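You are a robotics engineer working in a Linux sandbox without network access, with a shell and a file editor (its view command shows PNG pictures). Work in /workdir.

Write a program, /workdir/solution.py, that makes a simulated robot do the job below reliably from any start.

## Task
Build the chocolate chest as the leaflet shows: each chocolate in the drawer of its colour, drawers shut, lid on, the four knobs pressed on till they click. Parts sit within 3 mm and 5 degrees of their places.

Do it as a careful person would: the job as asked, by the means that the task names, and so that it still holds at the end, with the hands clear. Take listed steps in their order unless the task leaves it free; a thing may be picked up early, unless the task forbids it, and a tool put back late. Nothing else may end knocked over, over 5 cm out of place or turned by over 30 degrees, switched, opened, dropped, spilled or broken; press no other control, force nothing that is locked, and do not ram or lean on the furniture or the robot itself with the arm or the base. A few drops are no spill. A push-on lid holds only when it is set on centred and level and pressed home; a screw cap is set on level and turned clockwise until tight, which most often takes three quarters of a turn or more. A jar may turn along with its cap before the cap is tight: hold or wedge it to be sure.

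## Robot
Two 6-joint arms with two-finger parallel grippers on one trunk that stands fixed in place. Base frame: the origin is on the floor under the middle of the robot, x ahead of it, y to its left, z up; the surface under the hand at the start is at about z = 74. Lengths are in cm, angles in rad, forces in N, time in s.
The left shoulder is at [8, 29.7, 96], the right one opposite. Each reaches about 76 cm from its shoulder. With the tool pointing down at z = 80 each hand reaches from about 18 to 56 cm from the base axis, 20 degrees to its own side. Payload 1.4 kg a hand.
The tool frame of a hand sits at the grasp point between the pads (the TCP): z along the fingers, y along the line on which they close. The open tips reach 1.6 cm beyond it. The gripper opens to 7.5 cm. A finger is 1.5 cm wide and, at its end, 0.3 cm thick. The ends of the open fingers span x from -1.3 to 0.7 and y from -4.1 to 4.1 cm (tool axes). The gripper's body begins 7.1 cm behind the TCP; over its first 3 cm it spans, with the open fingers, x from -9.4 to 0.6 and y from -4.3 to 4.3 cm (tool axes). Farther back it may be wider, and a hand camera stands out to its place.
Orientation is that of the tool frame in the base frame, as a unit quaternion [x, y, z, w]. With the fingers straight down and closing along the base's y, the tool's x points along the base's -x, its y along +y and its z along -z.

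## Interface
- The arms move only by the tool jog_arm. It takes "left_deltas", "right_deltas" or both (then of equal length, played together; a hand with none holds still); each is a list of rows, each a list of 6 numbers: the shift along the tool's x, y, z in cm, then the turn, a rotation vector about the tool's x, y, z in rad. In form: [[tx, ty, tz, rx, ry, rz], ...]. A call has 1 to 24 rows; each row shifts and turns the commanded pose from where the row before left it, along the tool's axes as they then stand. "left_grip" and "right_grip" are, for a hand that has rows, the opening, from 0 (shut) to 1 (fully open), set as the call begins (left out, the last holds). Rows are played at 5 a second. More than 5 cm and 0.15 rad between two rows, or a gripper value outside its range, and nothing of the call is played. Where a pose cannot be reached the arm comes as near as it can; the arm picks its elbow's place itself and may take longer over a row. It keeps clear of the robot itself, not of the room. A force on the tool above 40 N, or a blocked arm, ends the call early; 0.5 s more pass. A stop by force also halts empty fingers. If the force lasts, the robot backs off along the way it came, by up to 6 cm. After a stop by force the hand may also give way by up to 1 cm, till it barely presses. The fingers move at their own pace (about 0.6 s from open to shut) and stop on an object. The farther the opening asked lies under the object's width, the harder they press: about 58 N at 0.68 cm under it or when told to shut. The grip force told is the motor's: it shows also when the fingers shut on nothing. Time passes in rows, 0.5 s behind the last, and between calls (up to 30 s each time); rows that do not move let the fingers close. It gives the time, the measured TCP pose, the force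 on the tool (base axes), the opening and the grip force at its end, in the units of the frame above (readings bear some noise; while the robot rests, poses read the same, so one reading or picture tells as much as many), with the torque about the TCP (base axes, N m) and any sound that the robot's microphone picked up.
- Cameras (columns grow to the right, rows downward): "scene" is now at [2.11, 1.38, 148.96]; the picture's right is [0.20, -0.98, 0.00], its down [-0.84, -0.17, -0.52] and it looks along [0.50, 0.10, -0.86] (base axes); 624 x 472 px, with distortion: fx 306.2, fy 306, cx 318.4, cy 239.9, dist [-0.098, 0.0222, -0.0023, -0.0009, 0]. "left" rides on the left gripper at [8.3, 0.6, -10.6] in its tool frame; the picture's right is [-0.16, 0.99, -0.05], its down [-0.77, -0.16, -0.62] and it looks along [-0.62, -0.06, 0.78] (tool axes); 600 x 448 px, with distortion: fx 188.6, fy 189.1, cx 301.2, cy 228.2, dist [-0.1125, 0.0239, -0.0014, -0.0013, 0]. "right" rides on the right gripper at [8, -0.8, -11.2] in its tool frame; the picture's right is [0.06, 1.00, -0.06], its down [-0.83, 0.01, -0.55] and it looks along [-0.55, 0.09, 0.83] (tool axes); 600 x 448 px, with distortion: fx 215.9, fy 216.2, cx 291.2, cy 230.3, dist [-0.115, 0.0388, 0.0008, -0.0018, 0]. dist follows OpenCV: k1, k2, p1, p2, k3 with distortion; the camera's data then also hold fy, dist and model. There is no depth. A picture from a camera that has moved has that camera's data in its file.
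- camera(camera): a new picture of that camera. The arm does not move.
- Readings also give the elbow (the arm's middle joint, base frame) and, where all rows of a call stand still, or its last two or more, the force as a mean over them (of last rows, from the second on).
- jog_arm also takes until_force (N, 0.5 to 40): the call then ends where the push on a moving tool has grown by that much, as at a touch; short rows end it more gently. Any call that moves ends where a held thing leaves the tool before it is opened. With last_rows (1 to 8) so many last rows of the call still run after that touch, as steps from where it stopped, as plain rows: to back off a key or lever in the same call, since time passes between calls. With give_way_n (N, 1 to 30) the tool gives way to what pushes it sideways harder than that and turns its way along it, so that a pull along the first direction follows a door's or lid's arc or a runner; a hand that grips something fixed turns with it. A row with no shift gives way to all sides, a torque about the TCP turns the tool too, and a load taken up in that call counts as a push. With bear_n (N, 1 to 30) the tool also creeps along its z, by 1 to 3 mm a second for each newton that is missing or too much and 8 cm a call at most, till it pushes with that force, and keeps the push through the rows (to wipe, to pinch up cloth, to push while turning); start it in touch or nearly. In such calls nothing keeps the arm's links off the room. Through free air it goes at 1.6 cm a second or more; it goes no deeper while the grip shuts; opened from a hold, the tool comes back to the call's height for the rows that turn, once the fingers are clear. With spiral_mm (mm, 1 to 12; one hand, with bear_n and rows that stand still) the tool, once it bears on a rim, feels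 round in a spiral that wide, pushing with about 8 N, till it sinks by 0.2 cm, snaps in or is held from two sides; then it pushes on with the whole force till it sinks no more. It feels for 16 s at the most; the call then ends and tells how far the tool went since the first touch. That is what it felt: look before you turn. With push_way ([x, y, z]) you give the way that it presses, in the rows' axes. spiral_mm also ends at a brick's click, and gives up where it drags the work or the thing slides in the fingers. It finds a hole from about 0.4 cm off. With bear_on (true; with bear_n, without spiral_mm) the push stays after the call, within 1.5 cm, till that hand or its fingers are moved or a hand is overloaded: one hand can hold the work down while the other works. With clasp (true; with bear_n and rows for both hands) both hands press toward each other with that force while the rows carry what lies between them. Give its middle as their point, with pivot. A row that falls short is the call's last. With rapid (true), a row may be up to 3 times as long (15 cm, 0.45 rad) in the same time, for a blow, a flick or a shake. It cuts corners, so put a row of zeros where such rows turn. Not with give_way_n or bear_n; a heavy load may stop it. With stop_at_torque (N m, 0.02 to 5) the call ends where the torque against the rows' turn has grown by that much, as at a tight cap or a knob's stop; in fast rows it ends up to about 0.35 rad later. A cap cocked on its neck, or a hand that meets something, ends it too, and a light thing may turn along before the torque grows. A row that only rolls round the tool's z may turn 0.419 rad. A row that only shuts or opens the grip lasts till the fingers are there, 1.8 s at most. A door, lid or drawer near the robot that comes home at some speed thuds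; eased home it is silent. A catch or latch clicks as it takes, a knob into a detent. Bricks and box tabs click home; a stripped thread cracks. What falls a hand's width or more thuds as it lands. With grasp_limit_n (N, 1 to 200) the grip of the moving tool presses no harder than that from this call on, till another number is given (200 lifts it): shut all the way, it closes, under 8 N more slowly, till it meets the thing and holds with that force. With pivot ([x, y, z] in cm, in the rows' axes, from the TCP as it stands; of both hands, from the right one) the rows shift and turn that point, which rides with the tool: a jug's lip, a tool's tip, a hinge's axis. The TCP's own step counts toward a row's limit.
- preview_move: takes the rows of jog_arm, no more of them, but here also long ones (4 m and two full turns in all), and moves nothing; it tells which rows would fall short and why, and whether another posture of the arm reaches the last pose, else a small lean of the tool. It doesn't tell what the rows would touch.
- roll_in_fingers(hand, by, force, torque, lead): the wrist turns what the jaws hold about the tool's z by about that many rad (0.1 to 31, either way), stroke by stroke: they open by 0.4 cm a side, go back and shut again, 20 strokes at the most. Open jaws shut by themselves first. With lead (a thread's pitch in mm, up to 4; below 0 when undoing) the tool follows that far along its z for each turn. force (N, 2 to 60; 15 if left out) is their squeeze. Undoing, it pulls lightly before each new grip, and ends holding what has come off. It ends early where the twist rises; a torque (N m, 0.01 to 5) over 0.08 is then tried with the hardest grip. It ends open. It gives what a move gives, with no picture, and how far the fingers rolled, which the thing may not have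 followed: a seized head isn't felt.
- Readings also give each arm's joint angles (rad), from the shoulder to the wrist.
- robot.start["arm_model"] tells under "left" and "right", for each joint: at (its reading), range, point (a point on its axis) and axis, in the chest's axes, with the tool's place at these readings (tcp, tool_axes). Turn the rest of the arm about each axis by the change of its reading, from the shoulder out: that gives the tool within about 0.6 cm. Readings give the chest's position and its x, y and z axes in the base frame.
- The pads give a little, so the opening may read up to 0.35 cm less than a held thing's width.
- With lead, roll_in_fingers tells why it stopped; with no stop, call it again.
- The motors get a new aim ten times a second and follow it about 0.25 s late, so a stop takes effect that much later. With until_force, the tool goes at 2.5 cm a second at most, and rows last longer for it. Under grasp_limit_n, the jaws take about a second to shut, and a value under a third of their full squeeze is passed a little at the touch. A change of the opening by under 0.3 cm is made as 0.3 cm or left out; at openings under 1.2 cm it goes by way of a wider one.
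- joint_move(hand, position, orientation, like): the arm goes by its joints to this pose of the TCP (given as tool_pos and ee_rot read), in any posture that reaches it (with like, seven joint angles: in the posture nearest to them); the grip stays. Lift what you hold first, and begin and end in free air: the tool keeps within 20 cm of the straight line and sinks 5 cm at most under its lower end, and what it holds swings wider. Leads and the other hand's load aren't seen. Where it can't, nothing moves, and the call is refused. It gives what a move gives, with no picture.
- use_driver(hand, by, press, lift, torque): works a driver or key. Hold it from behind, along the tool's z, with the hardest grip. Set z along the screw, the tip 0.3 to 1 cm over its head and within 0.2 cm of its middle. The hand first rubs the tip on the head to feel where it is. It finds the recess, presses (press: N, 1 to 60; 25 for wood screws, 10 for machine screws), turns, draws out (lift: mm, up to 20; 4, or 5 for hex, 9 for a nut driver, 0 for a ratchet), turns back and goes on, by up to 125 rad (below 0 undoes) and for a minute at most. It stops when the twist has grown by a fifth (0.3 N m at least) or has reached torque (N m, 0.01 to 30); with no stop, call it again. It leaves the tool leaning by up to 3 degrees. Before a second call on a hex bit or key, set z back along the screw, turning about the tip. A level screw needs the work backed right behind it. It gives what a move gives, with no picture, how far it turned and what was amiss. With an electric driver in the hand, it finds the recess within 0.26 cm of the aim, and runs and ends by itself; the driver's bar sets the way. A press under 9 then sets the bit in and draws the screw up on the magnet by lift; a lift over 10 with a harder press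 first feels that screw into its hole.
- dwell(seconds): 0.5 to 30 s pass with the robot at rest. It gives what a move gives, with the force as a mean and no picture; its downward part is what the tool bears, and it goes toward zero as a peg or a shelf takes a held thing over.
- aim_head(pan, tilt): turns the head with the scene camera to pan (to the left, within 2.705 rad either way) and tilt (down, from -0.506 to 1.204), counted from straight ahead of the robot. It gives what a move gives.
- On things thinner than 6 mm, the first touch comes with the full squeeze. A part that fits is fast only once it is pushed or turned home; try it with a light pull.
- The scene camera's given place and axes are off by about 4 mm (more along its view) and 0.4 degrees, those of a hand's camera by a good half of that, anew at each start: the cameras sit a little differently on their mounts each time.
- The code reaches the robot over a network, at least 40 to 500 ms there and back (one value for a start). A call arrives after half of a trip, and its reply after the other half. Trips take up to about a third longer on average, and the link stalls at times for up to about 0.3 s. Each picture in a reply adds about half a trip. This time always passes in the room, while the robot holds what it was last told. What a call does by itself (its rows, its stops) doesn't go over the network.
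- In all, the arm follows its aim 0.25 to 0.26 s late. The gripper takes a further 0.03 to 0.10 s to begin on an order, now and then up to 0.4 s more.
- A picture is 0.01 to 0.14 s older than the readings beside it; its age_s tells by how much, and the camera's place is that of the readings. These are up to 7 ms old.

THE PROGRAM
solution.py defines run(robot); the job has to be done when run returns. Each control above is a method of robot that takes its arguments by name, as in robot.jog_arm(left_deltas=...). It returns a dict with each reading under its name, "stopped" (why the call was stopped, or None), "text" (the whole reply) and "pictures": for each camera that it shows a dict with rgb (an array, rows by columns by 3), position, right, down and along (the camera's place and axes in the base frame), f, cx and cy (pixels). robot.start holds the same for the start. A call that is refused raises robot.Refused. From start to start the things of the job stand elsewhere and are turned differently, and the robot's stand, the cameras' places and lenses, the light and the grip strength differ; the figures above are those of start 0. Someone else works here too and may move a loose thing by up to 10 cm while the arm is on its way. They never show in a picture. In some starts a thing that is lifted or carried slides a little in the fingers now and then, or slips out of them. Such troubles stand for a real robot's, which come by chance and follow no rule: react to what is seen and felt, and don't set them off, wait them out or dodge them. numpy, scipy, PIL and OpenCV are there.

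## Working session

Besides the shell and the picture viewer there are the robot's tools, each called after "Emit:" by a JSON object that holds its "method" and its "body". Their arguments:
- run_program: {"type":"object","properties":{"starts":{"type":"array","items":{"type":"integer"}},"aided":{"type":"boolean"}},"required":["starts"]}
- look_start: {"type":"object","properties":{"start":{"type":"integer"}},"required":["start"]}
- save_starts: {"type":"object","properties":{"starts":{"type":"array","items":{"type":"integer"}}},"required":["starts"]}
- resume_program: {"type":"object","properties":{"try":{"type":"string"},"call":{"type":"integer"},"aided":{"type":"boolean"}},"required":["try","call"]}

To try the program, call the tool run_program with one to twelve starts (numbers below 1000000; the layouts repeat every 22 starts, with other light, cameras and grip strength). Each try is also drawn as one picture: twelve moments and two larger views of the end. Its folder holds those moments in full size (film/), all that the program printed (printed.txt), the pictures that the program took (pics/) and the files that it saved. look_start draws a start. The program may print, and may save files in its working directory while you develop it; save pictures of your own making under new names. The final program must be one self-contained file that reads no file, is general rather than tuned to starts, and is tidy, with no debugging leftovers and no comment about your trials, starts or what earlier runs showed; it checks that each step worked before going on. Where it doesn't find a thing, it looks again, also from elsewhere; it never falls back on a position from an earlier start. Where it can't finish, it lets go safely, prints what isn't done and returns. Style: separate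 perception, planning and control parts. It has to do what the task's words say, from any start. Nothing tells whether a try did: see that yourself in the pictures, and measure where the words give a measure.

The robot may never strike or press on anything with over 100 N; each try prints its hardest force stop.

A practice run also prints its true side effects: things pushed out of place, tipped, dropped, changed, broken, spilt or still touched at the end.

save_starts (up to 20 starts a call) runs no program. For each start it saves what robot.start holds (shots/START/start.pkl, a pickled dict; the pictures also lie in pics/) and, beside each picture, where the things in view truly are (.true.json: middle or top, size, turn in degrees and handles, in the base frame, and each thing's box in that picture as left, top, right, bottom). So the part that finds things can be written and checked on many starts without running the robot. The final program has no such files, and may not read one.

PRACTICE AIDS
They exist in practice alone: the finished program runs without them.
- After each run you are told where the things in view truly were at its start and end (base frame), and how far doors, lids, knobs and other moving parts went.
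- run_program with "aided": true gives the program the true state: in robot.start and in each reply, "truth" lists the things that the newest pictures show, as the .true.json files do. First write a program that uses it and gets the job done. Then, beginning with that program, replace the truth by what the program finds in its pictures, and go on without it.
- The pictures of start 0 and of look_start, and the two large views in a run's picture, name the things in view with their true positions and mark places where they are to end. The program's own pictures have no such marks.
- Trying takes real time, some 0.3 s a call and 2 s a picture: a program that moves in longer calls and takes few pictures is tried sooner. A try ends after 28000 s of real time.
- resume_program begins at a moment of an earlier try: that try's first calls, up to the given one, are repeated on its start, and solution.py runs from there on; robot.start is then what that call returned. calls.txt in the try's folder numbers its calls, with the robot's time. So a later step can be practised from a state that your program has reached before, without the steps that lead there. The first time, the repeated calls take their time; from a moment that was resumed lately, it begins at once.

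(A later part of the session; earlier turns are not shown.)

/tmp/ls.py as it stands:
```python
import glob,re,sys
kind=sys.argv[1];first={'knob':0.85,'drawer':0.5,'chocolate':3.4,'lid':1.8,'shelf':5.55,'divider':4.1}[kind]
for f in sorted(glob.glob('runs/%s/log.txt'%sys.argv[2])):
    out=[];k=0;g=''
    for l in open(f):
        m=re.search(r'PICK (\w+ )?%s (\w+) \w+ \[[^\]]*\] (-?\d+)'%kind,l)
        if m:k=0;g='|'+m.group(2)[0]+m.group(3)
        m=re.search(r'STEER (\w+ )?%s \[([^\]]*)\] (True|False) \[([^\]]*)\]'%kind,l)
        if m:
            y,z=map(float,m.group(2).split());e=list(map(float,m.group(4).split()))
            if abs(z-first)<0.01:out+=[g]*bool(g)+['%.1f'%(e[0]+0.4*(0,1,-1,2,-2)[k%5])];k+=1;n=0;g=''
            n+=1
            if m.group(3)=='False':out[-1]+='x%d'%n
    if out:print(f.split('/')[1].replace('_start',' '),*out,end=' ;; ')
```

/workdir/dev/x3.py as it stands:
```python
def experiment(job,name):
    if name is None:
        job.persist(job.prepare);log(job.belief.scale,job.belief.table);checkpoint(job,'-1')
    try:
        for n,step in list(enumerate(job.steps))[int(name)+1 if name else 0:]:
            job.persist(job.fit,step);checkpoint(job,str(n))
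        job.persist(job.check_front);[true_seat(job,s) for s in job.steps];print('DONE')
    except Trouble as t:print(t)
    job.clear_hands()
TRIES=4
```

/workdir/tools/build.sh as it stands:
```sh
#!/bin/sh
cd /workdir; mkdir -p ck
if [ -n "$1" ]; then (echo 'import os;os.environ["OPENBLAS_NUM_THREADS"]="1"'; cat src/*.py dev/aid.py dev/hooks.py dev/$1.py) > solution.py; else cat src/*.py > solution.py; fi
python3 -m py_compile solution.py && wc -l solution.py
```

View /tmp/ov.png

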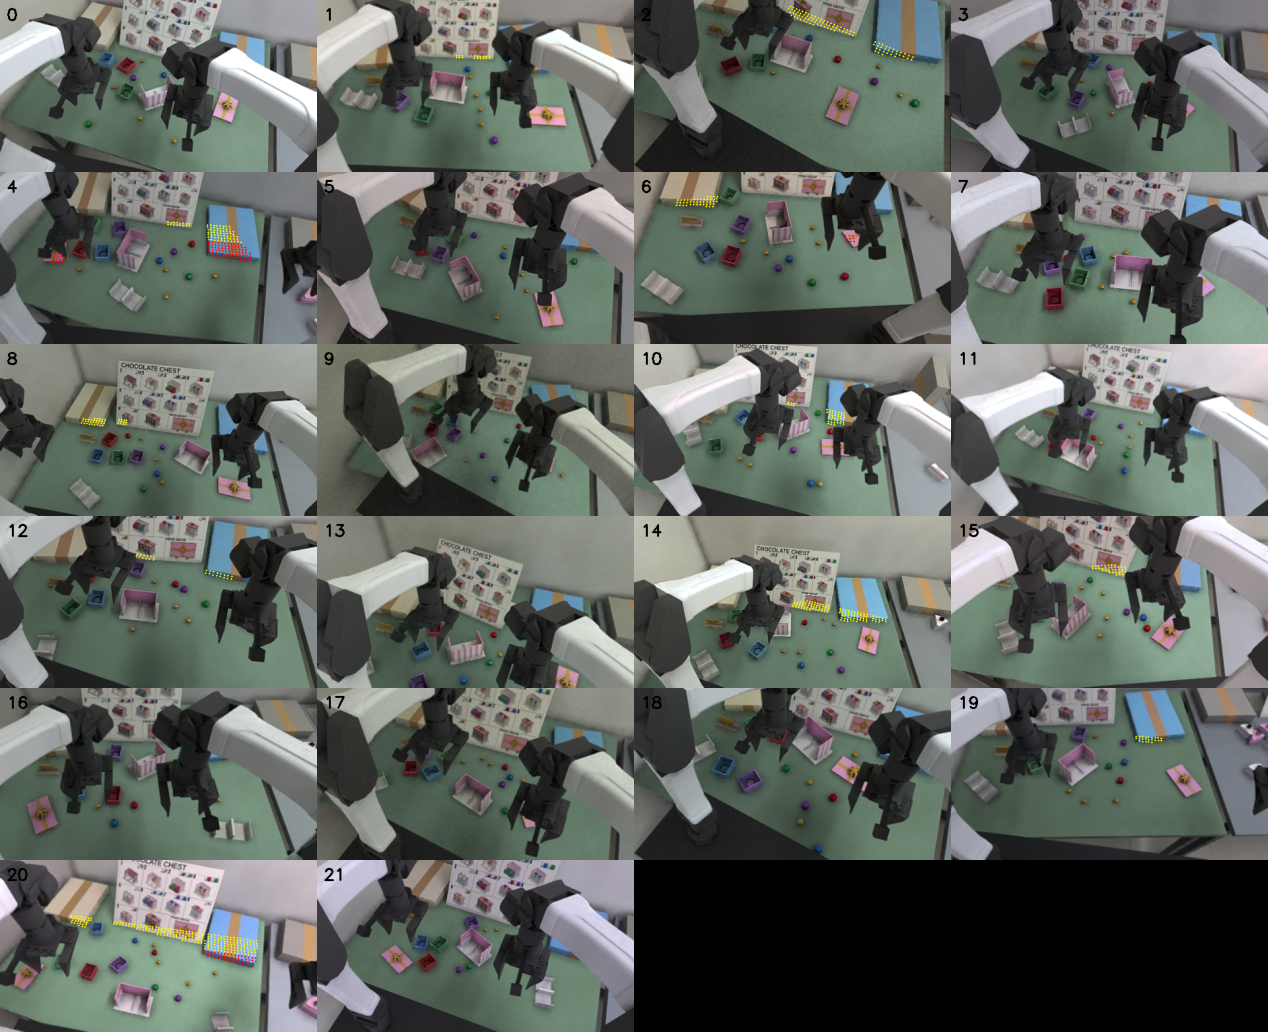

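```bash
cd /workdir; grep -h "STEER shelf\|PICK shelf\|PRINT" runs/095_start1056/log.txt | cut -c1-120; python3 /tmp/ls.py shelf '08[3-8]_*'; echo;  python3 /tmp/ls.py shelf '095_*'; echo; grep -h "TRUE" runs/095_start105[13456]/log.txt | awk '{k=$4; if($5 !~ /\[/) k=$5; print k, $0}' | grep "^lid\|^shelf" | cut -c1-70
```

```text
[146 252s] PRINT Setback: the hand does not get to the divider.
[515 835s] PICK shelf left middle [0.  1.2 2.4] 15 0 at [52.  55.5  0. ] 65 up [0. 0. 1.]
[550 893s] STEER shelf [-0.35  5.55] True [-0.1 -2.3 -1.1] [-0.6 -3.3 -0.8] F [-1.  1.  0.]
[552 895s] STEER shelf [-0.35  4.4 ] True [ 0.  -0.7  0.9] [ 0.2 -0.3  0.8] F [1. 1. 0.]
[556 898s] STEER shelf [0.15 4.35] True [ 0.2 -2.   0.7] [-0.1 -2.3  1.9] F [-0.  2. -0.]
[558 901s] STEER shelf [0.15 3.2 ] False [ 0.6 -1.   3.8] [ 0.2 -1.7  3.9] F [ 1. -1. -0.]
[580 934s] STEER shelf [-0.35  5.55] False [-1.1  0.3  2.9] [-1.1  0.5  3.9] F [-2.  1.  0.]
[599 962s] STEER shelf [-0.35  5.55] True [-0.2  0.  -0.3] [-0.4 -0.3  1.1] F [-0.  0. -0.]
[601 964s] STEER shelf [-0.35  4.4 ] True [-0.1  0.   0.5] [-0.   0.3  2. ] F [ 1. -1.  0.]
[603 966s] STEER shelf [0.15 4.35] True [ 0.1 -0.5  1.2] [-0.3 -1.1  2.9] F [ 1. -1.  0.]
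[605 968s] STEER shelf [0.15 3.2 ] False [ 0.8 -1.4  3.6] [ 0.7 -1.7  5.3] F [ 1. -2. -0.]
[617 986s] STEER shelf [-0.35  5.55] True [-0.1  1.1 -0.3] [-0.1  1.3  0.4] F [-2.  2.  0.]
[621 990s] STEER shelf [-0.35  4.4 ] True [-0.2 -0.9 -2.1] [-0.2 -0.5  0. ] F [-2. -0. -0.]
[625 994s] STEER shelf [0.15 4.35] False [-0.1 -1.6 -3.9] [-0.2 -1.4 -1.6] F [-1.  1. -0.]
[647 1027s] STEER shelf [-0.35  5.55] False [-1.7  1.3  1.6] [-1.8  1.2  0.8] F [-0.  0. -1.]
[648 1030s] PRINT Setback: the shelf does not go in.
[661 1051s] PICK shelf left middle [0.  1.2 2.4] 30 0 at [44.1 42.   0. ] -1 up [0. 0. 1.]
[693 1100s] STEER shelf [-0.35  5.55] True [ 0.6 -0.1  0.4] [ 0.2 -0.8  0.1] F [ 1. -0. -0.]
[697 1104s] STEER shelf [-0.35  4.4 ] True [-0.1 -1.4 -2.7] [ 0.3 -0.7 -2. ] F [ 2. -2. -0.]
[699 1106s] STEER shelf [0.15 4.35] True [ 0.2 -1.5  0.8] [ 0.4 -1.2  1. ] F [ 1. -2.  0.]
[701 1108s] STEER shelf [0.15 3.2 ] True [ 0.2 -0.7  0.9] [-0.1 -1.2  1.4] F [ 1. -1. -1.]
[703 1112s] STEER shelf [ 0.  -0.2] True [0.3 1.1 3.1] [0.  0.5 3.2] F [-0.  1.  2.]
[1290 2028s] PRINT DONE
083 1037 |l15 -0.3 ;; 084 1034 |l30 -0.1 ;; 084 1038 |l42 -0.1 ;; 084 1039 |l42 -0.1 ;; 084 1040 |l30 -0.2 ;; 084 1048 |l15 -0.1 ;; 084 1050 |l42 -0.2 ;; 084 1052 |l42 -0.1 ;; 085 1041 |l30 0.2 ;; 086 1042 |l15 -0.3 ;; 086 1043 |l30 0.1 ;; 086 1044 |l30 0.4x3 0.8x2 -0.7 ;; 086 1045 |l30 0.3x3 0.4 ;; 086 1046 |l30 -0.2 ;; 086 1047 |l15 -0.2 ;; 088 501 |l15 0.3 ;; 
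095 1051 |l30 0.0 ;; 095 1053 |l30 -0.2x2 0.1 ;; 095 1054 |l42 0.0 ;; 095 1055 |l42 0.1 ;; 095 1056 |l15 -0.1x4 -0.7x1 -0.6x4 0.7x3 -2.5x1 |l30 0.6 ;; 
shelf [415 577s] TRUE shelf [ 0.1 -0.2  0.6] 0
lid [716 1046s] TRUE lid [-0.7 -1.3  0.4] 0
shelf [977 1443s] TRUE shelf [0.2 1.2 0.6] 0
lid [977 1443s] TRUE lid [-0.6  0.1  0.4] 0
shelf [621 966s] TRUE shelf [1.4 1.  1.4] 0
lid [941 1434s] TRUE lid [ 0.6 -0.1  1.3] 0
shelf [1197 1855s] TRUE shelf [0.7 0.3 1.5] 0
lid [1197 1855s] TRUE lid [ 0.7 -0.1  1.3] 0
shelf [432 817s] TRUE shelf [0.4 1.1 0.6] 0
lid [681 1223s] TRUE lid [-1.2 -0.4  0.4] 0
lid [1039 1848s] TRUE lid [-0.3  0.2  0.4] 0
shelf [1039 1848s] TRUE shelf [-0.3  0.6  0.6] 0
lid [1039 1848s] TRUE lid [-0.3  0.2  0.4] 0
shelf [364 604s] TRUE shelf [-0.7  0.5  1.2] 0
lid [574 945s] TRUE lid [-1.4  0.8  1. ] 0
shelf [944 1604s] TRUE shelf [-0.6  0.5  1.3] 0
lid [944 1604s] TRUE lid [-1.3  0.8  1. ] 0
shelf [706 1115s] TRUE shelf [0.8 1.7 0.9] 0
lid [996 1556s] TRUE lid [-0.7 -1.5  1. ] 0
shelf [1290 2028s] TRUE shelf [0.8 0.3 0.9] 0
lid [1290 2028s] TRUE lid [ 0.  -0.8  1. ] 0
```

```bash
cd /workdir; sed -i 's/^TRIES=4/TRIES=5/' dev/x3.py; tools/build.sh x3; df -h /workdir | tail -1
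```

```text
3427 solution.py
/dev/vda        252G   27G   55G  33% /
```

Emit:
{"method": "run_program", "body": {"starts": [1082,1057,1058,1059,1061,1062,1063,1064,1065,1066], "aided": true}}

```text
start 1082: the program ran to its end; ended at 2205 s after 1425 calls; force stops 0; side effects: none; picture: runs/096_start1082/film.png
truly, at the start (base frame, cm): chest carcass middle [52.6, 11.1, 79.3], turned -16.0 degrees; gold divider middle [64.8, 43.4, 77.1], turned -14.0 degrees; white shelf insert middle [32.1, 10.7, 76.6], turned -120.0 degrees; gold bow lid middle [52.7, 46.5, 76.3], turned 7.0 degrees; red paper drawer middle [52.1, 34.4, 76.3], turned -104.0 degrees; red foil chocolate middle [61.2, -14.9, 75.8], turned -151.0 degrees; purple paper drawer middle [65.9, 19.2, 76.3], turned -78.0 degrees; purple foil chocolate middle [56.0, -6.8, 75.8], turned -24.0 degrees; green paper drawer middle [66.7, 33.2, 76.3], turned -101.0 degrees; green foil chocolate middle [43.8, -13.5, 75.8], turned -85.0 degrees; blue paper drawer middle [51.3, 24.6, 76.3], turned -83.0 degrees; blue foil chocolate middle [50.5, -0.6, 75.8], turned -17.0 degrees; gold drawer knob middle [45.1, -24.2, 75.6], turned -68.0 degrees; gold drawer knob middle [33.7, -4.4, 75.6], turned -57.0 degrees; gold drawer knob middle [46.0, -3.6, 75.6], turned 4.0 degrees; gold drawer knob middle [42.6, 33.2, 75.6], turned 140.0 degrees
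truly, at the end (base frame, cm): chest carcass middle [44.9, 1.7, 79.3], turned -125.0 degrees; gold divider middle [45.0, 1.6, 77.3], turned -125.0 degrees; white shelf insert middle [45.1, 1.5, 81.1], turned -125.0 degrees; gold bow lid middle [45.2, 1.6, 84.9], turned -125.0 degrees; red paper drawer middle [46.6, 4.5, 77.2], turned -125.0 degrees; red foil chocolate middle [46.8, 4.3, 77.0], turned 151.0 degrees; purple paper drawer middle [42.8, -0.9, 77.2], turned -125.0 degrees; purple foil chocolate middle [43.1, -1.0, 77.0], turned 6.0 degrees; green paper drawer middle [46.6, 4.5, 81.2], turned -125.0 degrees; blue paper drawer middle [42.8, -0.8, 81.2], turned -124.0 degrees; blue foil chocolate middle [43.0, -0.9, 81.0], turned 84.0 degrees; gold drawer knob middle [39.3, 1.6, 81.2], turned -124.0 degrees; gold drawer knob middle [43.1, 6.9, 77.2], turned -125.0 degrees; gold drawer knob middle [43.1, 6.9, 81.2], turned -125.0 degrees; gold drawer knob middle [39.3, 1.6, 77.2], turned 55.0 degrees; large white cake slice middle [25.7, -60.7, 77.8], turned -91.0 degrees
Setback: the green chocolate does not sit right.
Setback: the green chocolate had fallen into a drawer.
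Setback: the knob does not go in.
DONE
cpu 139 calls 1425

start 1057: the program ran to its end; ended at 1912 s after 1075 calls; force stops 0; side effects: none; picture: runs/096_start1057/film.png
truly, at the start (base frame, cm): chest carcass middle [51.9, 7.7, 78.0], turned -99.0 degrees; gold divider middle [56.3, 41.4, 75.8], turned 0.0 degrees; white shelf insert middle [46.3, 45.7, 75.3], turned -102.0 degrees; gold bow lid middle [41.7, -34.3, 75.0], turned -91.0 degrees; red paper drawer middle [56.3, 30.4, 75.1], turned -107.0 degrees; green paper drawer middle [40.0, 16.8, 75.1], turned 77.0 degrees; green foil chocolate middle [52.2, -10.9, 74.5], turned -101.0 degrees; blue paper drawer middle [63.1, 20.0, 75.1], turned 89.0 degrees; blue foil chocolate middle [65.4, -0.5, 74.5], turned -19.0 degrees; purple paper drawer middle [45.6, 28.5, 75.1], turned -121.0 degrees; purple foil chocolate middle [30.1, -11.8, 74.5], turned 102.0 degrees; gold drawer knob middle [36.7, -6.8, 74.3], turned 35.0 degrees; gold drawer knob middle [50.5, -4.8, 74.3], turned -171.0 degrees; gold drawer knob middle [60.7, -1.8, 74.3], turned 68.0 degrees; gold drawer knob middle [43.6, -6.6, 74.3], turned 152.0 degrees
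truly, at the end (base frame, cm): chest carcass middle [40.4, -3.6, 78.0], turned -135.0 degrees; gold divider middle [40.6, -3.8, 76.0], turned -134.0 degrees; white shelf insert middle [40.6, -3.8, 79.8], turned -135.0 degrees; gold bow lid middle [40.6, -3.6, 83.5], turned -135.0 degrees; red paper drawer middle [42.5, -1.1, 75.9], turned -135.0 degrees; red foil chocolate middle [42.7, -1.4, 75.7], turned 99.0 degrees; green paper drawer middle [37.9, -5.8, 75.9], turned -135.0 degrees; green foil chocolate middle [38.0, -6.0, 75.7], turned -89.0 degrees; blue paper drawer middle [42.6, -1.1, 79.9], turned -135.0 degrees; purple paper drawer middle [38.0, -5.7, 79.9], turned -135.0 degrees; gold drawer knob middle [34.9, -2.9, 75.9], turned 45.0 degrees; gold drawer knob middle [35.0, -2.7, 79.9], turned 45.0 degrees; gold drawer knob middle [39.6, 1.9, 79.9], turned 46.0 degrees; gold drawer knob middle [39.5, 1.8, 75.9], turned -135.0 degrees
DONE
cpu 108 calls 1075

start 1058: the program ran to its end; ended at 1388 s after 969 calls; force stops 0; side effects: none; picture: runs/096_start1058/film.png
truly, at the start (base frame, cm): chest carcass middle [49.2, 29.1, 77.5], turned -82.0 degrees; gold divider middle [45.5, 62.0, 75.5], turned 13.0 degrees; white shelf insert middle [20.0, 56.0, 75.1], turned 124.0 degrees; gold bow lid middle [40.7, 4.4, 74.8], turned -176.0 degrees; blue paper drawer middle [60.0, 43.4, 74.8], turned -105.0 degrees; blue foil chocolate middle [61.0, 27.8, 74.3], turned -60.0 degrees; green paper drawer middle [40.9, 38.6, 74.8], turned 116.0 degrees; green foil chocolate middle [53.7, -16.6, 74.3], turned 156.0 degrees; purple foil chocolate middle [55.0, -1.6, 74.3], turned 27.0 degrees; red paper drawer middle [34.4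, 46.2, 74.8], turned 58.0 degrees; red foil chocolate middle [57.3, 13.8, 74.3], turned 149.0 degrees; gold drawer knob middle [40.0, 31.7, 74.1], turned -40.0 degrees; gold drawer knob middle [62.0, -0.7, 74.1], turned 135.0 degrees; gold drawer knob middle [54.3, -11.4, 74.1], turned 109.0 degrees; large white cake slice middle [61.2, -49.4, 76.0], turned -77.0 degrees; large pink cake slice middle [63.3, -58.1, 76.0], turned -77.0 degrees
truly, at the end (base frame, cm): chest carcass middle [42.2, -2.3, 77.5], turned -132.0 degrees; gold divider middle [42.4, -2.4, 75.7], turned -132.0 degrees; white shelf insert middle [42.4, -2.4, 79.1], turned 48.0 degrees; gold bow lid middle [42.5, -2.5, 82.5], turned -132.0 degrees; blue paper drawer middle [44.0, 0.0, 75.6], turned -132.0 degrees; green paper drawer middle [40.2, -4.3, 75.6], turned -132.0 degrees; purple paper drawer middle [44.1, 0.1, 79.2], turned -132.0 degrees; red paper drawer middle [40.2, -4.4, 79.2], turned -132.0 degrees; gold drawer knob middle [41.2, 2.5, 75.6], turned -132.0 degrees; gold drawer knob middle [37.3, -1.9, 79.2], turned 48.0 degrees; gold drawer knob middle [41.3, 2.6, 79.2], turned 48.0 degrees; gold drawer knob middle [37.3, -1.8, 75.6], turned 48.0 degrees
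DONE
cpu 87 calls 969

start 1059: the program ran to its end; ended at 1263 s after 907 calls; force stops 0; side effects: none; picture: runs/096_start1059/film.png
truly, at the start (base frame, cm): chest carcass middle [50.8, 16.4, 79.0], turned 40.0 degrees; gold divider middle [49.8, 61.0, 77.0], turned 8.0 degrees; white shelf insert middle [29.3, 27.0, 76.6], turned -50.0 degrees; gold bow lid middle [53.6, -7.1, 76.3], turned -115.0 degrees; red paper drawer middle [49.4, 52.4, 76.4], turned -38.0 degrees; red foil chocolate middle [59.1, 5.9, 75.9], turned -25.0 degrees; purple paper drawer middle [40.0, 31.7, 76.4], turned -89.0 degrees; purple foil chocolate middle [61.5, 25.9, 75.9], turned 95.0 degrees; green paper drawer middle [39.1, 44.9, 76.4], turned -108.0 degrees; green foil chocolate middle [46.0, 26.9, 75.9], turned 113.0 degrees; blue paper drawer middle [61.4, 34.2, 76.4], turned -98.0 degrees; blue foil chocolate middle [32.9, -3.9, 75.9], turned -66.0 degrees; gold drawer knob middle [43.3, 3.3, 75.7], turned -47.0 degrees; gold drawer knob middle [39.8, 16.1, 75.7], turned 122.0 degrees; gold drawer knob middle [61.9, 39.9, 75.7], turned -26.0 degrees; gold drawer knob middle [50.0, 34.2, 75.7], turned -1.0 degrees
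truly, at the end (base frame, cm): chest carcass middle [41.2, -2.9, 79.0], turned -132.0 degrees; gold divider middle [41.3, -3.1, 77.2], turned -132.0 degrees; white shelf insert middle [41.3, -3.1, 80.6], turned -132.0 degrees; gold bow lid middle [41.3, -3.1, 83.9], turned -132.0 degrees; red paper drawer middle [43.0, -0.6, 77.1], turned -132.0 degrees; red foil chocolate middle [43.2, -0.9, 76.9], turned -123.0 degrees; purple paper drawer middle [39.2, -4.9, 77.1], turned -132.0 degrees; purple foil chocolate middle [39.3, -5.2, 76.9], turned 113.0 degrees; green paper drawer middle [43.0, -0.6, 80.6], turned -132.0 degrees; blue paper drawer middle [39.2, -4.9, 80.6], turned -132.0 degrees; gold drawer knob middle [36.4, -2.4, 80.6], turned -132.0 degrees; gold drawer knob middle [40.2, 1.9, 77.1], turned 48.0 degrees; gold drawer knob middle [36.4, -2.4, 77.1], turned 48.0 degrees; gold drawer knob middle [40.3, 1.9, 80.6], turned -132.0 degrees
DONE
cpu 78 calls 907

start 1061: the program ran to its end; ended at 1395 s after 1047 calls; force stops 0; side effects: none; picture: runs/096_start1061/film.png
truly, at the start (base frame, cm): chest carcass middle [36.3, 15.3, 78.7], turned -139.0 degrees; gold divider middle [58.5, 48.0, 76.8], turned -5.0 degrees; white shelf insert middle [36.1, 38.1, 76.3], turned 89.0 degrees; gold bow lid middle [33.4, -16.5, 76.1], turned 21.0 degrees; green paper drawer middle [54.3, 24.8, 76.1], turned -102.0 degrees; green foil chocolate middle [55.8, -24.5, 75.6], turned -173.0 degrees; blue paper drawer middle [57.9, 32.9, 76.1], turned 94.0 degrees; blue foil chocolate middle [51.3, 3.4, 75.6], turned 130.0 degrees; purple paper drawer middle [44.8, 28.4, 76.1], turned -95.0 degrees; purple foil chocolate middle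 [58.6, 17.7, 75.6], turned -78.0 degrees; red paper drawer middle [46.5, 37.0, 76.1], turned 112.0 degrees; red foil chocolate middle [54.8, -14.6, 75.6], turned -143.0 degrees; gold drawer knob middle [55.7, 3.5, 75.5], turned 41.0 degrees; gold drawer knob middle [44.6, -5.3, 75.5], turned 93.0 degrees; gold drawer knob middle [38.2, -8.1, 75.5], turned -60.0 degrees; gold drawer knob middle [25.3, 0.6, 75.5], turned 146.0 degrees
truly, at the end (base frame, cm): chest carcass middle [40.6, 3.3, 78.7], turned -125.0 degrees; gold divider middle [40.8, 3.1, 77.0], turned -125.0 degrees; white shelf insert middle [40.8, 3.1, 80.3], turned 55.0 degrees; gold bow lid middle [40.8, 3.3, 83.6], turned 55.0 degrees; green paper drawer middle [42.1, 5.7, 76.9], turned -124.0 degrees; green foil chocolate middle [42.4, 5.5, 76.7], turned 159.0 degrees; blue paper drawer middle [38.8, 1.0, 76.9], turned -124.0 degrees; blue foil chocolate middle [39.0, 0.8, 76.7], turned 104.0 degrees; purple paper drawer middle [42.1, 5.7, 80.3], turned -125.0 degrees; red paper drawer middle [38.9, 1.0, 80.3], turned -125.0 degrees; gold drawer knob middle [39.1, 7.8, 80.3], turned -125.0 degrees; gold drawer knob middle [35.7, 3.0, 76.9], turned 56.0 degrees; gold drawer knob middle [35.8, 3.1, 80.3], turned 55.0 degrees; gold drawer knob middle [39.0, 7.8, 76.9], turned 56.0 degrees
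DONE
cpu 94 calls 1047

start 1062: the program ran to its end; ended at 1807 s after 1046 calls; force stops 0; side effects: none; picture: runs/096_start1062/film.png
truly, at the start (base frame, cm): chest carcass middle [53.9, -4.5, 79.4], turned -174.0 degrees; gold divider middle [58.7, 32.5, 77.1], turned -7.0 degrees; white shelf insert middle [29.0, 39.0, 76.7], turned -124.0 degrees; gold bow lid middle [49.2, -38.9, 76.4], turned 112.0 degrees; red paper drawer middle [40.5, 14.5, 76.4], turned -109.0 degrees; red foil chocolate middle [30.4, -28.1, 75.9], turned -35.0 degrees; purple paper drawer middle [55.1, 11.0, 76.4], turned -116.0 degrees; purple foil chocolate middle [35.2, -3.4, 75.9], turned -59.0 degrees; green paper drawer middle [70.8, 16.5, 76.4], turned -116.0 degrees; green foil chocolate middle [28.6, -15.6, 75.9], turned -41.0 degrees; blue paper drawer middle [42.9, 24.1, 76.4], turned -58.0 degrees; blue foil chocolate middle [38.8, -7.9, 75.9], turned 104.0 degrees; gold drawer knob middle [53.0, -19.0, 75.7], turned -54.0 degrees; gold drawer knob middle [45.4, -20.4, 75.7], turned 120.0 degrees; gold drawer knob middle [47.9, 10.2, 75.7], turned 159.0 degrees; gold drawer knob middle [42.0, 0.9, 75.7], turned -68.0 degrees
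truly, at the end (base frame, cm): chest carcass middle [41.7, -2.9, 79.4], turned -129.0 degrees; gold divider middle [41.9, -3.1, 77.3], turned -129.0 degrees; white shelf insert middle [41.9, -3.1, 81.1], turned -130.0 degrees; gold bow lid middle [42.0, -3.0, 84.8], turned 51.0 degrees; red paper drawer middle [43.6, -0.4, 77.2], turned -129.0 degrees; red foil chocolate middle [43.9, -0.6, 77.0], turned -94.0 degrees; purple paper drawer middle [39.5, -5.4, 77.2], turned -129.0 degrees; purple foil chocolate middle [39.5, -5.5, 77.0], turned 31.0 degrees; green paper drawer middle [43.6, -0.4, 81.2], turned -129.0 degrees; blue paper drawer middle [39.5, -5.3, 81.2], turned -129.0 degrees; gold drawer knob middle [36.3, -2.7, 81.1], turned 51.0 degrees; gold drawer knob middle [40.4, 2.3, 81.1], turned 51.0 degrees; gold drawer knob middle [40.4, 2.3, 77.2], turned 51.0 degrees; gold drawer knob middle [36.2, -2.8, 77.2], turned -129.0 degrees
Setback: the knob has slipped out.
Setback: the knob has slipped out.
DONE
cpu 109 calls 1046

start 1063: the program ran to its end; ended at 1563 s after 1008 calls; force stops 0; side effects: none; picture: runs/096_start1063/film.png
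truly, at the start (base frame, cm): chest carcass middle [52.0, 2.1, 77.9], turned -84.0 degrees; gold divider middle [55.8, 44.7, 75.8], turned 6.0 degrees; white shelf insert middle [39.9, 48.0, 75.3], turned -94.0 degrees; gold bow lid middle [52.5, -20.0, 75.0], turned 136.0 degrees; green paper drawer middle [46.7, 20.3, 75.1], turned -91.0 degrees; green foil chocolate middle [64.5, -17.7, 74.5], turned 70.0 degrees; purple paper drawer middle [50.3, 31.9, 75.1], turned -61.0 degrees; purple foil chocolate middle [67.0, 25.5, 74.5], turned -118.0 degrees; red paper drawer middle [37.2, 26.2, 75.1], turned -71.0 degrees; red foil chocolate middle [55.3, 27.6, 74.5], turned -19.0 degrees; blue paper drawer middle [57.6, 19.6, 75.1], turned -61.0 degrees; blue foil chocolate middle [72.0, -5.8, 74.5], turned -136.0 degrees; gold drawer knob middle [42.7, 0.0, 74.3], turned -146.0 degrees; gold drawer knob middle [63.2, 6.2, 74.3], turned 38.0 degrees; gold drawer knob middle [60.4, 10.6, 74.3], turned -90.0 degrees; gold drawer knob middle [45.9, 11.7, 74.3], turned -17.0 degrees
truly, at the end (base frame, cm): chest carcass middle [42.9, -2.6, 77.9], turned -130.0 degrees; gold divider middle [43.0, -2.7, 76.0], turned -130.0 degrees; white shelf insert middle [43.1, -2.7, 79.6], turned -130.0 degrees; gold bow lid middle [43.0, -2.6, 83.2], turned 50.0 degrees; green paper drawer middle [44.7, -0.1, 75.9], turned -131.0 degrees; green foil chocolate middle [44.9, -0.2, 75.7], turned -4.0 degrees; purple paper drawer middle [40.7, -4.8, 75.9], turned -130.0 degrees; purple foil chocolate middle [41.0, -5.1, 75.7], turned -160.0 degrees; red paper drawer middle [44.9, 0.0, 79.7], turned -130.0 degrees; blue paper drawer middle [40.7, -4.8, 79.7], turned -130.0 degrees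; gold drawer knob middle [37.6, -2.2, 79.7], turned -130.0 degrees; gold drawer knob middle [41.8, 2.7, 79.7], turned -131.0 degrees; gold drawer knob middle [37.6, -2.2, 75.9], turned 50.0 degrees; gold drawer knob middle [41.6, 2.5, 75.9], turned -131.0 degrees
Setback: the shelf has slipped out.
DONE
cpu 90 calls 1008

start 1064: the program ran to its end; ended at 1501 s after 951 calls; force stops 0; side effects: none; picture: runs/096_start1064/film.png
truly, at the start (base frame, cm): chest carcass middle [51.1, -15.2, 78.8], turned -117.0 degrees; gold divider middle [55.1, 36.9, 76.8], turned -2.0 degrees; white shelf insert middle [27.1, 27.9, 76.4], turned -121.0 degrees; gold bow lid middle [40.0, -32.9, 76.1], turned -95.0 degrees; green paper drawer middle [46.3, 18.7, 76.1], turned 97.0 degrees; green foil chocolate middle [33.3, 4.8, 75.7], turned 107.0 degrees; red paper drawer middle [56.0, 25.2, 76.1], turned 71.0 degrees; red foil chocolate middle [60.2, 17.0, 75.7], turned 125.0 degrees; blue paper drawer middle [45.1, 28.3, 76.1], turned -95.0 degrees; blue foil chocolate middle [41.3, -0.2, 75.7], turned 28.0 degrees; purple paper drawer middle [47.6, 9.9, 76.1], turned -96.0 degrees; purple foil chocolate middle [56.2, -1.1, 75.7], turned 138.0 degrees; gold drawer knob middle [48.6, 1.1, 75.5], turned -130.0 degrees; gold drawer knob middle [37.6, -2.8, 75.5], turned -11.0 degrees; gold drawer knob middle [59.6, 10.2, 75.5], turned 17.0 degrees; gold drawer knob middle [51.2, -38.0, 75.5], turned -136.0 degrees
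truly, at the end (base frame, cm): chest carcass middle [41.4, -3.0, 78.8], turned -132.0 degrees; gold divider middle [41.6, -3.1, 77.0], turned -132.0 degrees; white shelf insert middle [41.6, -3.2, 80.4], turned -132.0 degrees; gold bow lid middle [49.4, -20.5, 76.1], turned 180.0 degrees; green paper drawer middle [43.3, -0.7, 76.9], turned -132.0 degrees; red paper drawer middle [39.4, -5.0, 76.9], turned -132.0 degrees; blue paper drawer middle [43.3, -0.7, 80.4], turned -132.0 degrees; blue foil chocolate middle [43.6, -1.1, 80.2], turned 37.0 degrees; purple paper drawer middle [39.3, -5.1, 80.4], turned -132.0 degrees; purple foil chocolate middle [39.5, -5.3, 80.2], turned 143.0 degrees; gold drawer knob middle [38.0, 37.5, 75.5], turned -132.0 degrees; gold drawer knob middle [33.9, 19.5, 75.5], turned -12.0 degrees; gold drawer knob middle [59.6, 10.2, 75.5], turned 17.0 degrees; gold drawer knob middle [51.2, -38.0, 75.5], turned -136.0 degrees
Setback: the chest has been moved.
Setback: the chest has been moved.
Setback: the chest has been moved.
Setback: the chest has been moved.
Setback: the chest has been moved.
too many setbacks in one step
cpu 93 calls 951

start 1065: the program ran to its end; ended at 2158 s after 1137 calls; force stops 0; side effects: none; picture: runs/096_start1065/film.png
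truly, at the start (base frame, cm): chest carcass middle [24.2, 38.6, 77.1], turned -24.0 degrees; gold divider middle [44.4, 60.2, 75.2], turned 12.0 degrees; white shelf insert middle [24.0, 56.2, 74.7], turned -59.0 degrees; gold bow lid middle [46.9, -6.6, 74.5], turned -84.0 degrees; green paper drawer middle [49.2, 51.7, 74.5], turned -105.0 degrees; green foil chocolate middle [49.6, 10.6, 74.0], turned -150.0 degrees; purple paper drawer middle [40.1, 34.9, 74.5], turned 84.0 degrees; purple foil chocolate middle [36.7, 17.4, 74.0], turned 30.0 degrees; red paper drawer middle [36.8, 46.2, 74.5], turned -82.0 degrees; red foil chocolate middle [60.5, 8.9, 74.0], turned 27.0 degrees; blue paper drawer middle [47.4, 40.1, 74.5], turned 106.0 degrees; blue foil chocolate middle [28.9, 7.5, 74.0], turned -121.0 degrees; gold drawer knob middle [55.0, -4.7, 73.9], turned 157.0 degrees; gold drawer knob middle [31.0, 23.0, 73.9], turned 49.0 degrees; gold drawer knob middle [46.6, 27.1, 73.9], turned 67.0 degrees; gold drawer knob middle [44.8, -17.6, 73.9], turned 66.0 degrees
truly, at the end (base frame, cm): chest carcass middle [42.1, -1.9, 77.1], turned -131.0 degrees; gold divider middle [42.3, -2.1, 75.4], turned -132.0 degrees; white shelf insert middle [42.3, -2.1, 78.7], turned -131.0 degrees; gold bow lid middle [42.2, -2.1, 82.0], turned -131.0 degrees; green paper drawer middle [43.9, 0.4, 75.3], turned -131.0 degrees; green foil chocolate middle [44.0, 0.3, 75.1], turned 116.0 degrees; purple paper drawer middle [40.0, -4.0, 75.3], turned -131.0 degrees; purple foil chocolate middle [40.1, -4.2, 75.1], turned 101.0 degrees; red paper drawer middle [43.8, 0.2, 78.7], turned -131.0 degrees; blue paper drawer middle [40.1, -4.0, 78.7], turned -131.0 degrees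; gold drawer knob middle [41.0, 2.7, 78.7], turned 49.0 degrees; gold drawer knob middle [37.2, -1.6, 75.3], turned 49.0 degrees; gold drawer knob middle [41.1, 2.9, 75.3], turned 49.0 degrees; gold drawer knob middle [37.3, -1.6, 78.7], turned -131.0 degrees
Setback: the purple drawer has slipped out.
Setback: the knob has slipped out.
Setback: the knob has slipped out.
DONE
cpu 126 calls 1137

start 1066: the program ran to its end; ended at 879 s after 279 calls; force stops 0; side effects: none; picture: runs/096_start1066/film.png
truly, at the start (base frame, cm): chest carcass middle [57.0, 9.8, 78.2], turned 129.0 degrees; gold divider middle [52.1, 54.7, 75.9], turned 5.0 degrees; white shelf insert middle [42.3, 55.9, 75.5], turned 37.0 degrees; gold bow lid middle [51.9, -12.9, 75.2], turned -80.0 degrees; blue paper drawer middle [57.8, 35.1, 75.2], turned 62.0 degrees; blue foil chocolate middle [31.6, -3.9, 74.7], turned -35.0 degrees; green paper drawer middle [37.8, 41.3, 75.2], turned 115.0 degrees; green foil chocolate middle [70.2, -1.1, 74.7], turned -95.0 degrees; purple paper drawer middle [62.8, 26.6, 75.2], turned -92.0 degrees; purple foil chocolate middle [45.4, 6.5, 74.7], turned 160.0 degrees; red paper drawer middle [49.5, 25.0, 75.2], turned -90.0 degrees; red foil chocolate middle [60.0, -8.8, 74.7], turned 101.0 degrees; gold drawer knob middle [32.1, -7.8, 74.5], turned 1.0 degrees; gold drawer knob middle [34.8, 28.6, 74.5], turned -85.0 degrees; gold drawer knob middle [33.2, 23.1, 74.5], turned 38.0 degrees; gold drawer knob middle [60.3, -25.1, 74.5], turned -59.0 degrees
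truly, at the end (base frame, cm): chest carcass middle [43.5, 2.1, 78.2], turned -126.0 degrees; gold divider middle [50.8, 54.4, 74.9], turned -175.0 degrees; white shelf insert middle [42.3, 55.9, 75.5], turned 37.0 degrees; gold bow lid middle [51.9, -12.9, 75.2], turned -80.0 degrees; blue paper drawer middle [57.8, 35.1, 75.2], turned 62.0 degrees; blue foil chocolate middle [31.6, -3.9, 74.7], turned -35.0 degrees; green paper drawer middle [37.8, 41.3, 75.2], turned 115.0 degrees; green foil chocolate middle [70.2, -1.1, 74.7], turned -95.0 degrees; purple paper drawer middle [62.8, 26.6, 75.2], turned -92.0 degrees; purple foil chocolate middle [28.1, 15.5, 74.7], turned -170.0 degrees; red paper drawer middle [49.5, 25.0, 75.2], turned -90.0 degrees; red foil chocolate middle [60.0, -8.8, 74.7], turned 101.0 degrees; gold drawer knob middle [32.1, -7.8, 74.5], turned 1.0 degrees; gold drawer knob middle [34.8, 28.6, 74.5], turned -85.0 degrees; gold drawer knob middle [33.2, 23.1, 74.5], turned 38.0 degrees; gold drawer knob middle [60.3, -25.1, 74.5], turned -59.0 degrees
Setback: the divider has slipped out.
Setback: the divider is not where it was.
Setback: the stand is not to be seen.
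Setback: the stand is not to be seen.
Setback: the stand is not to be seen.
too many setbacks in one step
cpu 480 calls 279
```

```bash
cd /workdir; awk '/CHECKPOINT 9/{f=1} f' runs/096_start1064/log.txt | grep -v glide | head -32 | cut -c1-210; echo; awk '/PICK divider/{f=1} f' runs/096_start1066/log.txt | grep -v glide | head -40 | cut -c1-210
```

```text
[782 1190s] CHECKPOINT 9
[788 1200s] SURVEY missing [] wall [-0.04 -1.   -0.   57.8 ] off []
[788 1200s] PICK lid right round [0.   0.   2.15] 0 0 at [ 40.2 -32.4   0. ] 85 up [0. 0. 1.]
[791 1207s] look r [ 0.2 -0.2  0.1  0.1 -0.   0.1] 4 | lid 1 0.94 0.93 1.00 [-0. -0.  0.  0.  0.  0.]
[793 1209s] look r [ 0.2 -0.1 -0.1  0.  -0.   0. ] 4 | lid 1 0.99 0.93 0.97 [-0. -0.  0.  0.  0.  0.]
[797 1218s] gap 3.31 of 3.35 19.1
[799 1220s] look r [-0.1 -0.   0.1 -0.  -0.1  0. ] 3 | lid 1 0.99 0.95 0.91 [-0.  -0.2 -0.1 -0.1  0.3  0.3]
[804 1227s] look r [ 0.1  0.  -0.2 -0.1  0.2 -0. ] 3 | carcass 0 0.77 0.44 0.36 [-0. -0.  0.  0. -0. -0.] | lid 1 0.97 0.93 0.91 [0.  0.1 0.  0.2 0.  0. ]
[808 1235s] SURVEY missing [] wall [-0.04 -1.   -0.   57.8 ] off []
[808 1235s] PRINT Setback: the chest has been moved.
[808 1235s] SETDOWN lid [ 50. -20.] 0 [0. 0. 1.]
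[811 1242s] look r [ 0.3  0.1 -0.4 -0.   0.2  0. ] 2 | lid 1 0.99 0.94 0.91 [ 0.  -0.  -0.  -0.1 -0.   0. ]
[816 1248s] look r [-0.2 -0.5 -0.3  0.   0.2 -0.1] 2 | lid 1 0.99 0.94 0.96 [ 0.5 -0.8  0.  -0.  -0.  -0. ]
[819 1255s] SURVEY missing [] wall [-0.04 -1.   -0.   57.8 ] off []
[819 1255s] PICK lid right round [0.   0.   2.15] 0 0 at [ 50.3 -20.1   0. ] 0 up [0. 0. 1.]
[822 1263s] look r [ 0.3 -0.4 -0.2 -0.1 -0.   0.1] 2 | lid 1 0.98 0.92 1.00 [-0.   0.2 -0.   0.   0.   0. ]
[824 1265s] look r [ 0.2 -0.2 -0.1 -0.   0.   0.1] 2 | lid 1 0.99 0.94 0.96 [ 0.   0.1 -0.  -0.  -0.  -0. ]
[826 1270s] gap 3.31 of 3.35 18.7
[828 1272s] look r [-0.1 -0.  -0.1  0.  -0.1  0. ] 2 | lid 1 0.99 0.93 0.91 [-0.1  0.4  0.2  0.6  0.1 -0.7]
[833 1281s] look r [ 0.1  0.3 -0.1 -0.1  0.2  0. ] 3 | carcass 0 0.80 0.46 0.37 [ 0. -0.  0.  0. -0. -0.] | lid 1 0.97 0.91 0.91 [ 0.  -0.1  0.1 -0.3 -0.1 -0. ]
[837 1290s] SURVEY missing [] wall [-0.04 -1.   -0.   57.8 ] off []
[837 1290s] PRINT Setback: the chest has been moved.
[837 1290s] SETDOWN lid [ 50. -20.] 0 [0. 0. 1.]
[841 1298s] look r [ 0.  -0.1 -0.1  0.  -0.   0. ] 2 | lid 1 0.98 0.93 0.91 [-0.   0.  -0.   0.1 -0.  -0. ]
[848 1308s] look r [-0.3 -0.   0.   0.1  0.  -0. ] 2 | lid 1 0.98 0.93 0.96 [-0.7 -0.1 -0.  -0.  -0.   0.2]
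[852 1316s] SURVEY missing [] wall [-0.04 -1.   -0.   57.8 ] off []
[852 1316s] PICK lid right round [0.   0.   2.15] 0 0 at [ 49.9 -20.1   0. ] 0 up [-0. -0.  1.]
[855 1324s] look r [ 0.2 -0.1  0.2  0.   0.1  0.1] 2 | lid 1 0.92 0.94 1.00 [ 0.   0.1  0.  -0.  -0.   0. ]
[857 1326s] look r [-0.1 -0.1 -0.1 -0.  -0.1 -0. ] 2 | lid 1 0.98 0.93 0.96 [-0.   0.1  0.   0.   0.  -0. ]
[860 1334s] gap 3.31 of 3.35 20.2
[862 1335s] look r [-0. -0. -0.  0. -0.  0.] 2 | lid 1 0.97 0.93 0.90 [ 0.   0.3  0.2  0.5 -0.4 -0.2]
[867 1344s] look r [ 0.3  0.2 -0.4 -0.1  0.2  0. ] 3 | carcass 0 0.80 0.45 0.37 [ 0. -0.  0.  0. -0. -0.] | lid 1 0.96 0.91 0.90 [ 0.  -0.1  0.1 -0.2 -0.1 -0. ]

[151 230s] PICK divider left faces [ 0.  -2.3  2.7] 42 0 at [52.  55.2  0.7] 4 up [0. 0. 1.]
[154 236s] look l [-0.7  0.3  0.2  0.  -0.1 -0.3] 2 | stand 1 0.91 0.93 1.00 [ 0.2 -0.3  0.   0.   0.   0.1]
[156 238s] look l [-0.5  0.6 -0.   0.  -0.  -0.1] 2 | stand 1 0.85 0.92 1.00 [ 0.  -0.2  0.   0.   0.   0. ]
[160 245s] gap 0.33 of 0.29 7.1
[162 247s] look l [-0.3  0.4 -0.5 -0.  -0.1 -0. ] 2 | divider unseen
[164 249s] STOP stopped in row 3 (left hand): the held thing left the tool; the commanded pose is now the measured one
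[166 251s] PRINT Setback: the divider has slipped out.
[169 257s] SURVEY missing ['divider'] wall [ 0.09 -1.   -0.   67.6 ] off []
[169 257s] LOOKAT [52. 55. 76.]
[172 262s] look l [-0.6  0.2 -0.2  0.  -0.2  0.1] 3 | divider 1 0.66 0.99 0.67 [-4.8  0.2 -5.   9.3 -2.  -1.4] | stand 0 0.44 0.23 0.77 [-4.8  0.2  0.   0.   0.  -1.3]
[172 262s] PICK divider left faces [0.  0.  2.7] 30 0 at [51.1 55.1  0.1] 2 up [0.  0.2 1. ]
[175 266s] look l [-0.5  0.3 -0.4 -0.  -0.1 -0.1] 1 | stand 0 0.37 0.67 1.00 [-0. -0.  0.  0.  0.  0.]
[175 266s] FIND stand False 001:1.86 0s true
[175 266s] PRINT Setback: the divider is not where it was.
[178 272s] SURVEY missing ['stand'] wall [ 0.09 -1.   -0.   67.6 ] off []
[179 272s] SURVEY missing ['stand'] wall [ 0.09 -1.   -0.   67.6 ] off []
[179 272s] LOOKAT [51. 55. 75.]
[182 278s] look l [-0.1  0.4 -0.1 -0.1 -0.1  0.2] 3
[182 278s] FIND stand False 001:1.47 21s true
[182 278s] LOOKAT [52. 55. 75.]
[184 300s] look l [ 0.   0.1 -0.  -0.  -0.   0.1] 3
[184 300s] FIND stand False 001:1.48 11s true
[184 300s] LOOKAT [55. 10. 75.]
[187 316s] look l [ 0.1  0.3  0.  -0.   0.  -0. ] 7
[187 316s] FIND stand False 001:1.48 10s true
[187 316s] LOOKAT [55. 35. 75.]
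[190 330s] look l [-0.1  0.2 -0.3  0.   0.1  0. ] 4
[190 330s] FIND stand False 001:1.48 10s true
[190 330s] LOOKAT [35. 42. 75.]
[193 343s] look l [ 0.5  0.7 -0.1 -0.3  0.2  0.2] 7
[193 343s] FIND stand True 1.17 [51.8 55.2  0. ] 8 up [0. 0. 1.] askew:1.57 12s true
[193 343s] LOOKAT [52. 55. 75.]
[196 359s] look l [-0.3 -0.2 -0.4  0.1 -0.1 -0. ] 2 | stand 0 0.17 0.77 0.93 [-0. -0.  0.  0.  0.  0.]
[196 359s] FIND stand False askew:1.57 9s true
[196 359s] LOOKAT [28. 15. 75.]
[199 374s] look l [ 0.5  0.3  0.1 -0.2  0.1 -0. ] 7
[199 374s] FIND stand False askew:1.57 23s true
[199 374s] LOOKAT [ 35. -18.  75.]
[204 407s] look r [ 0.3  0.3  0.3 -0.2  0.1  0.1] 6
[204 407s] FIND stand False askew:1.57 24s true
```

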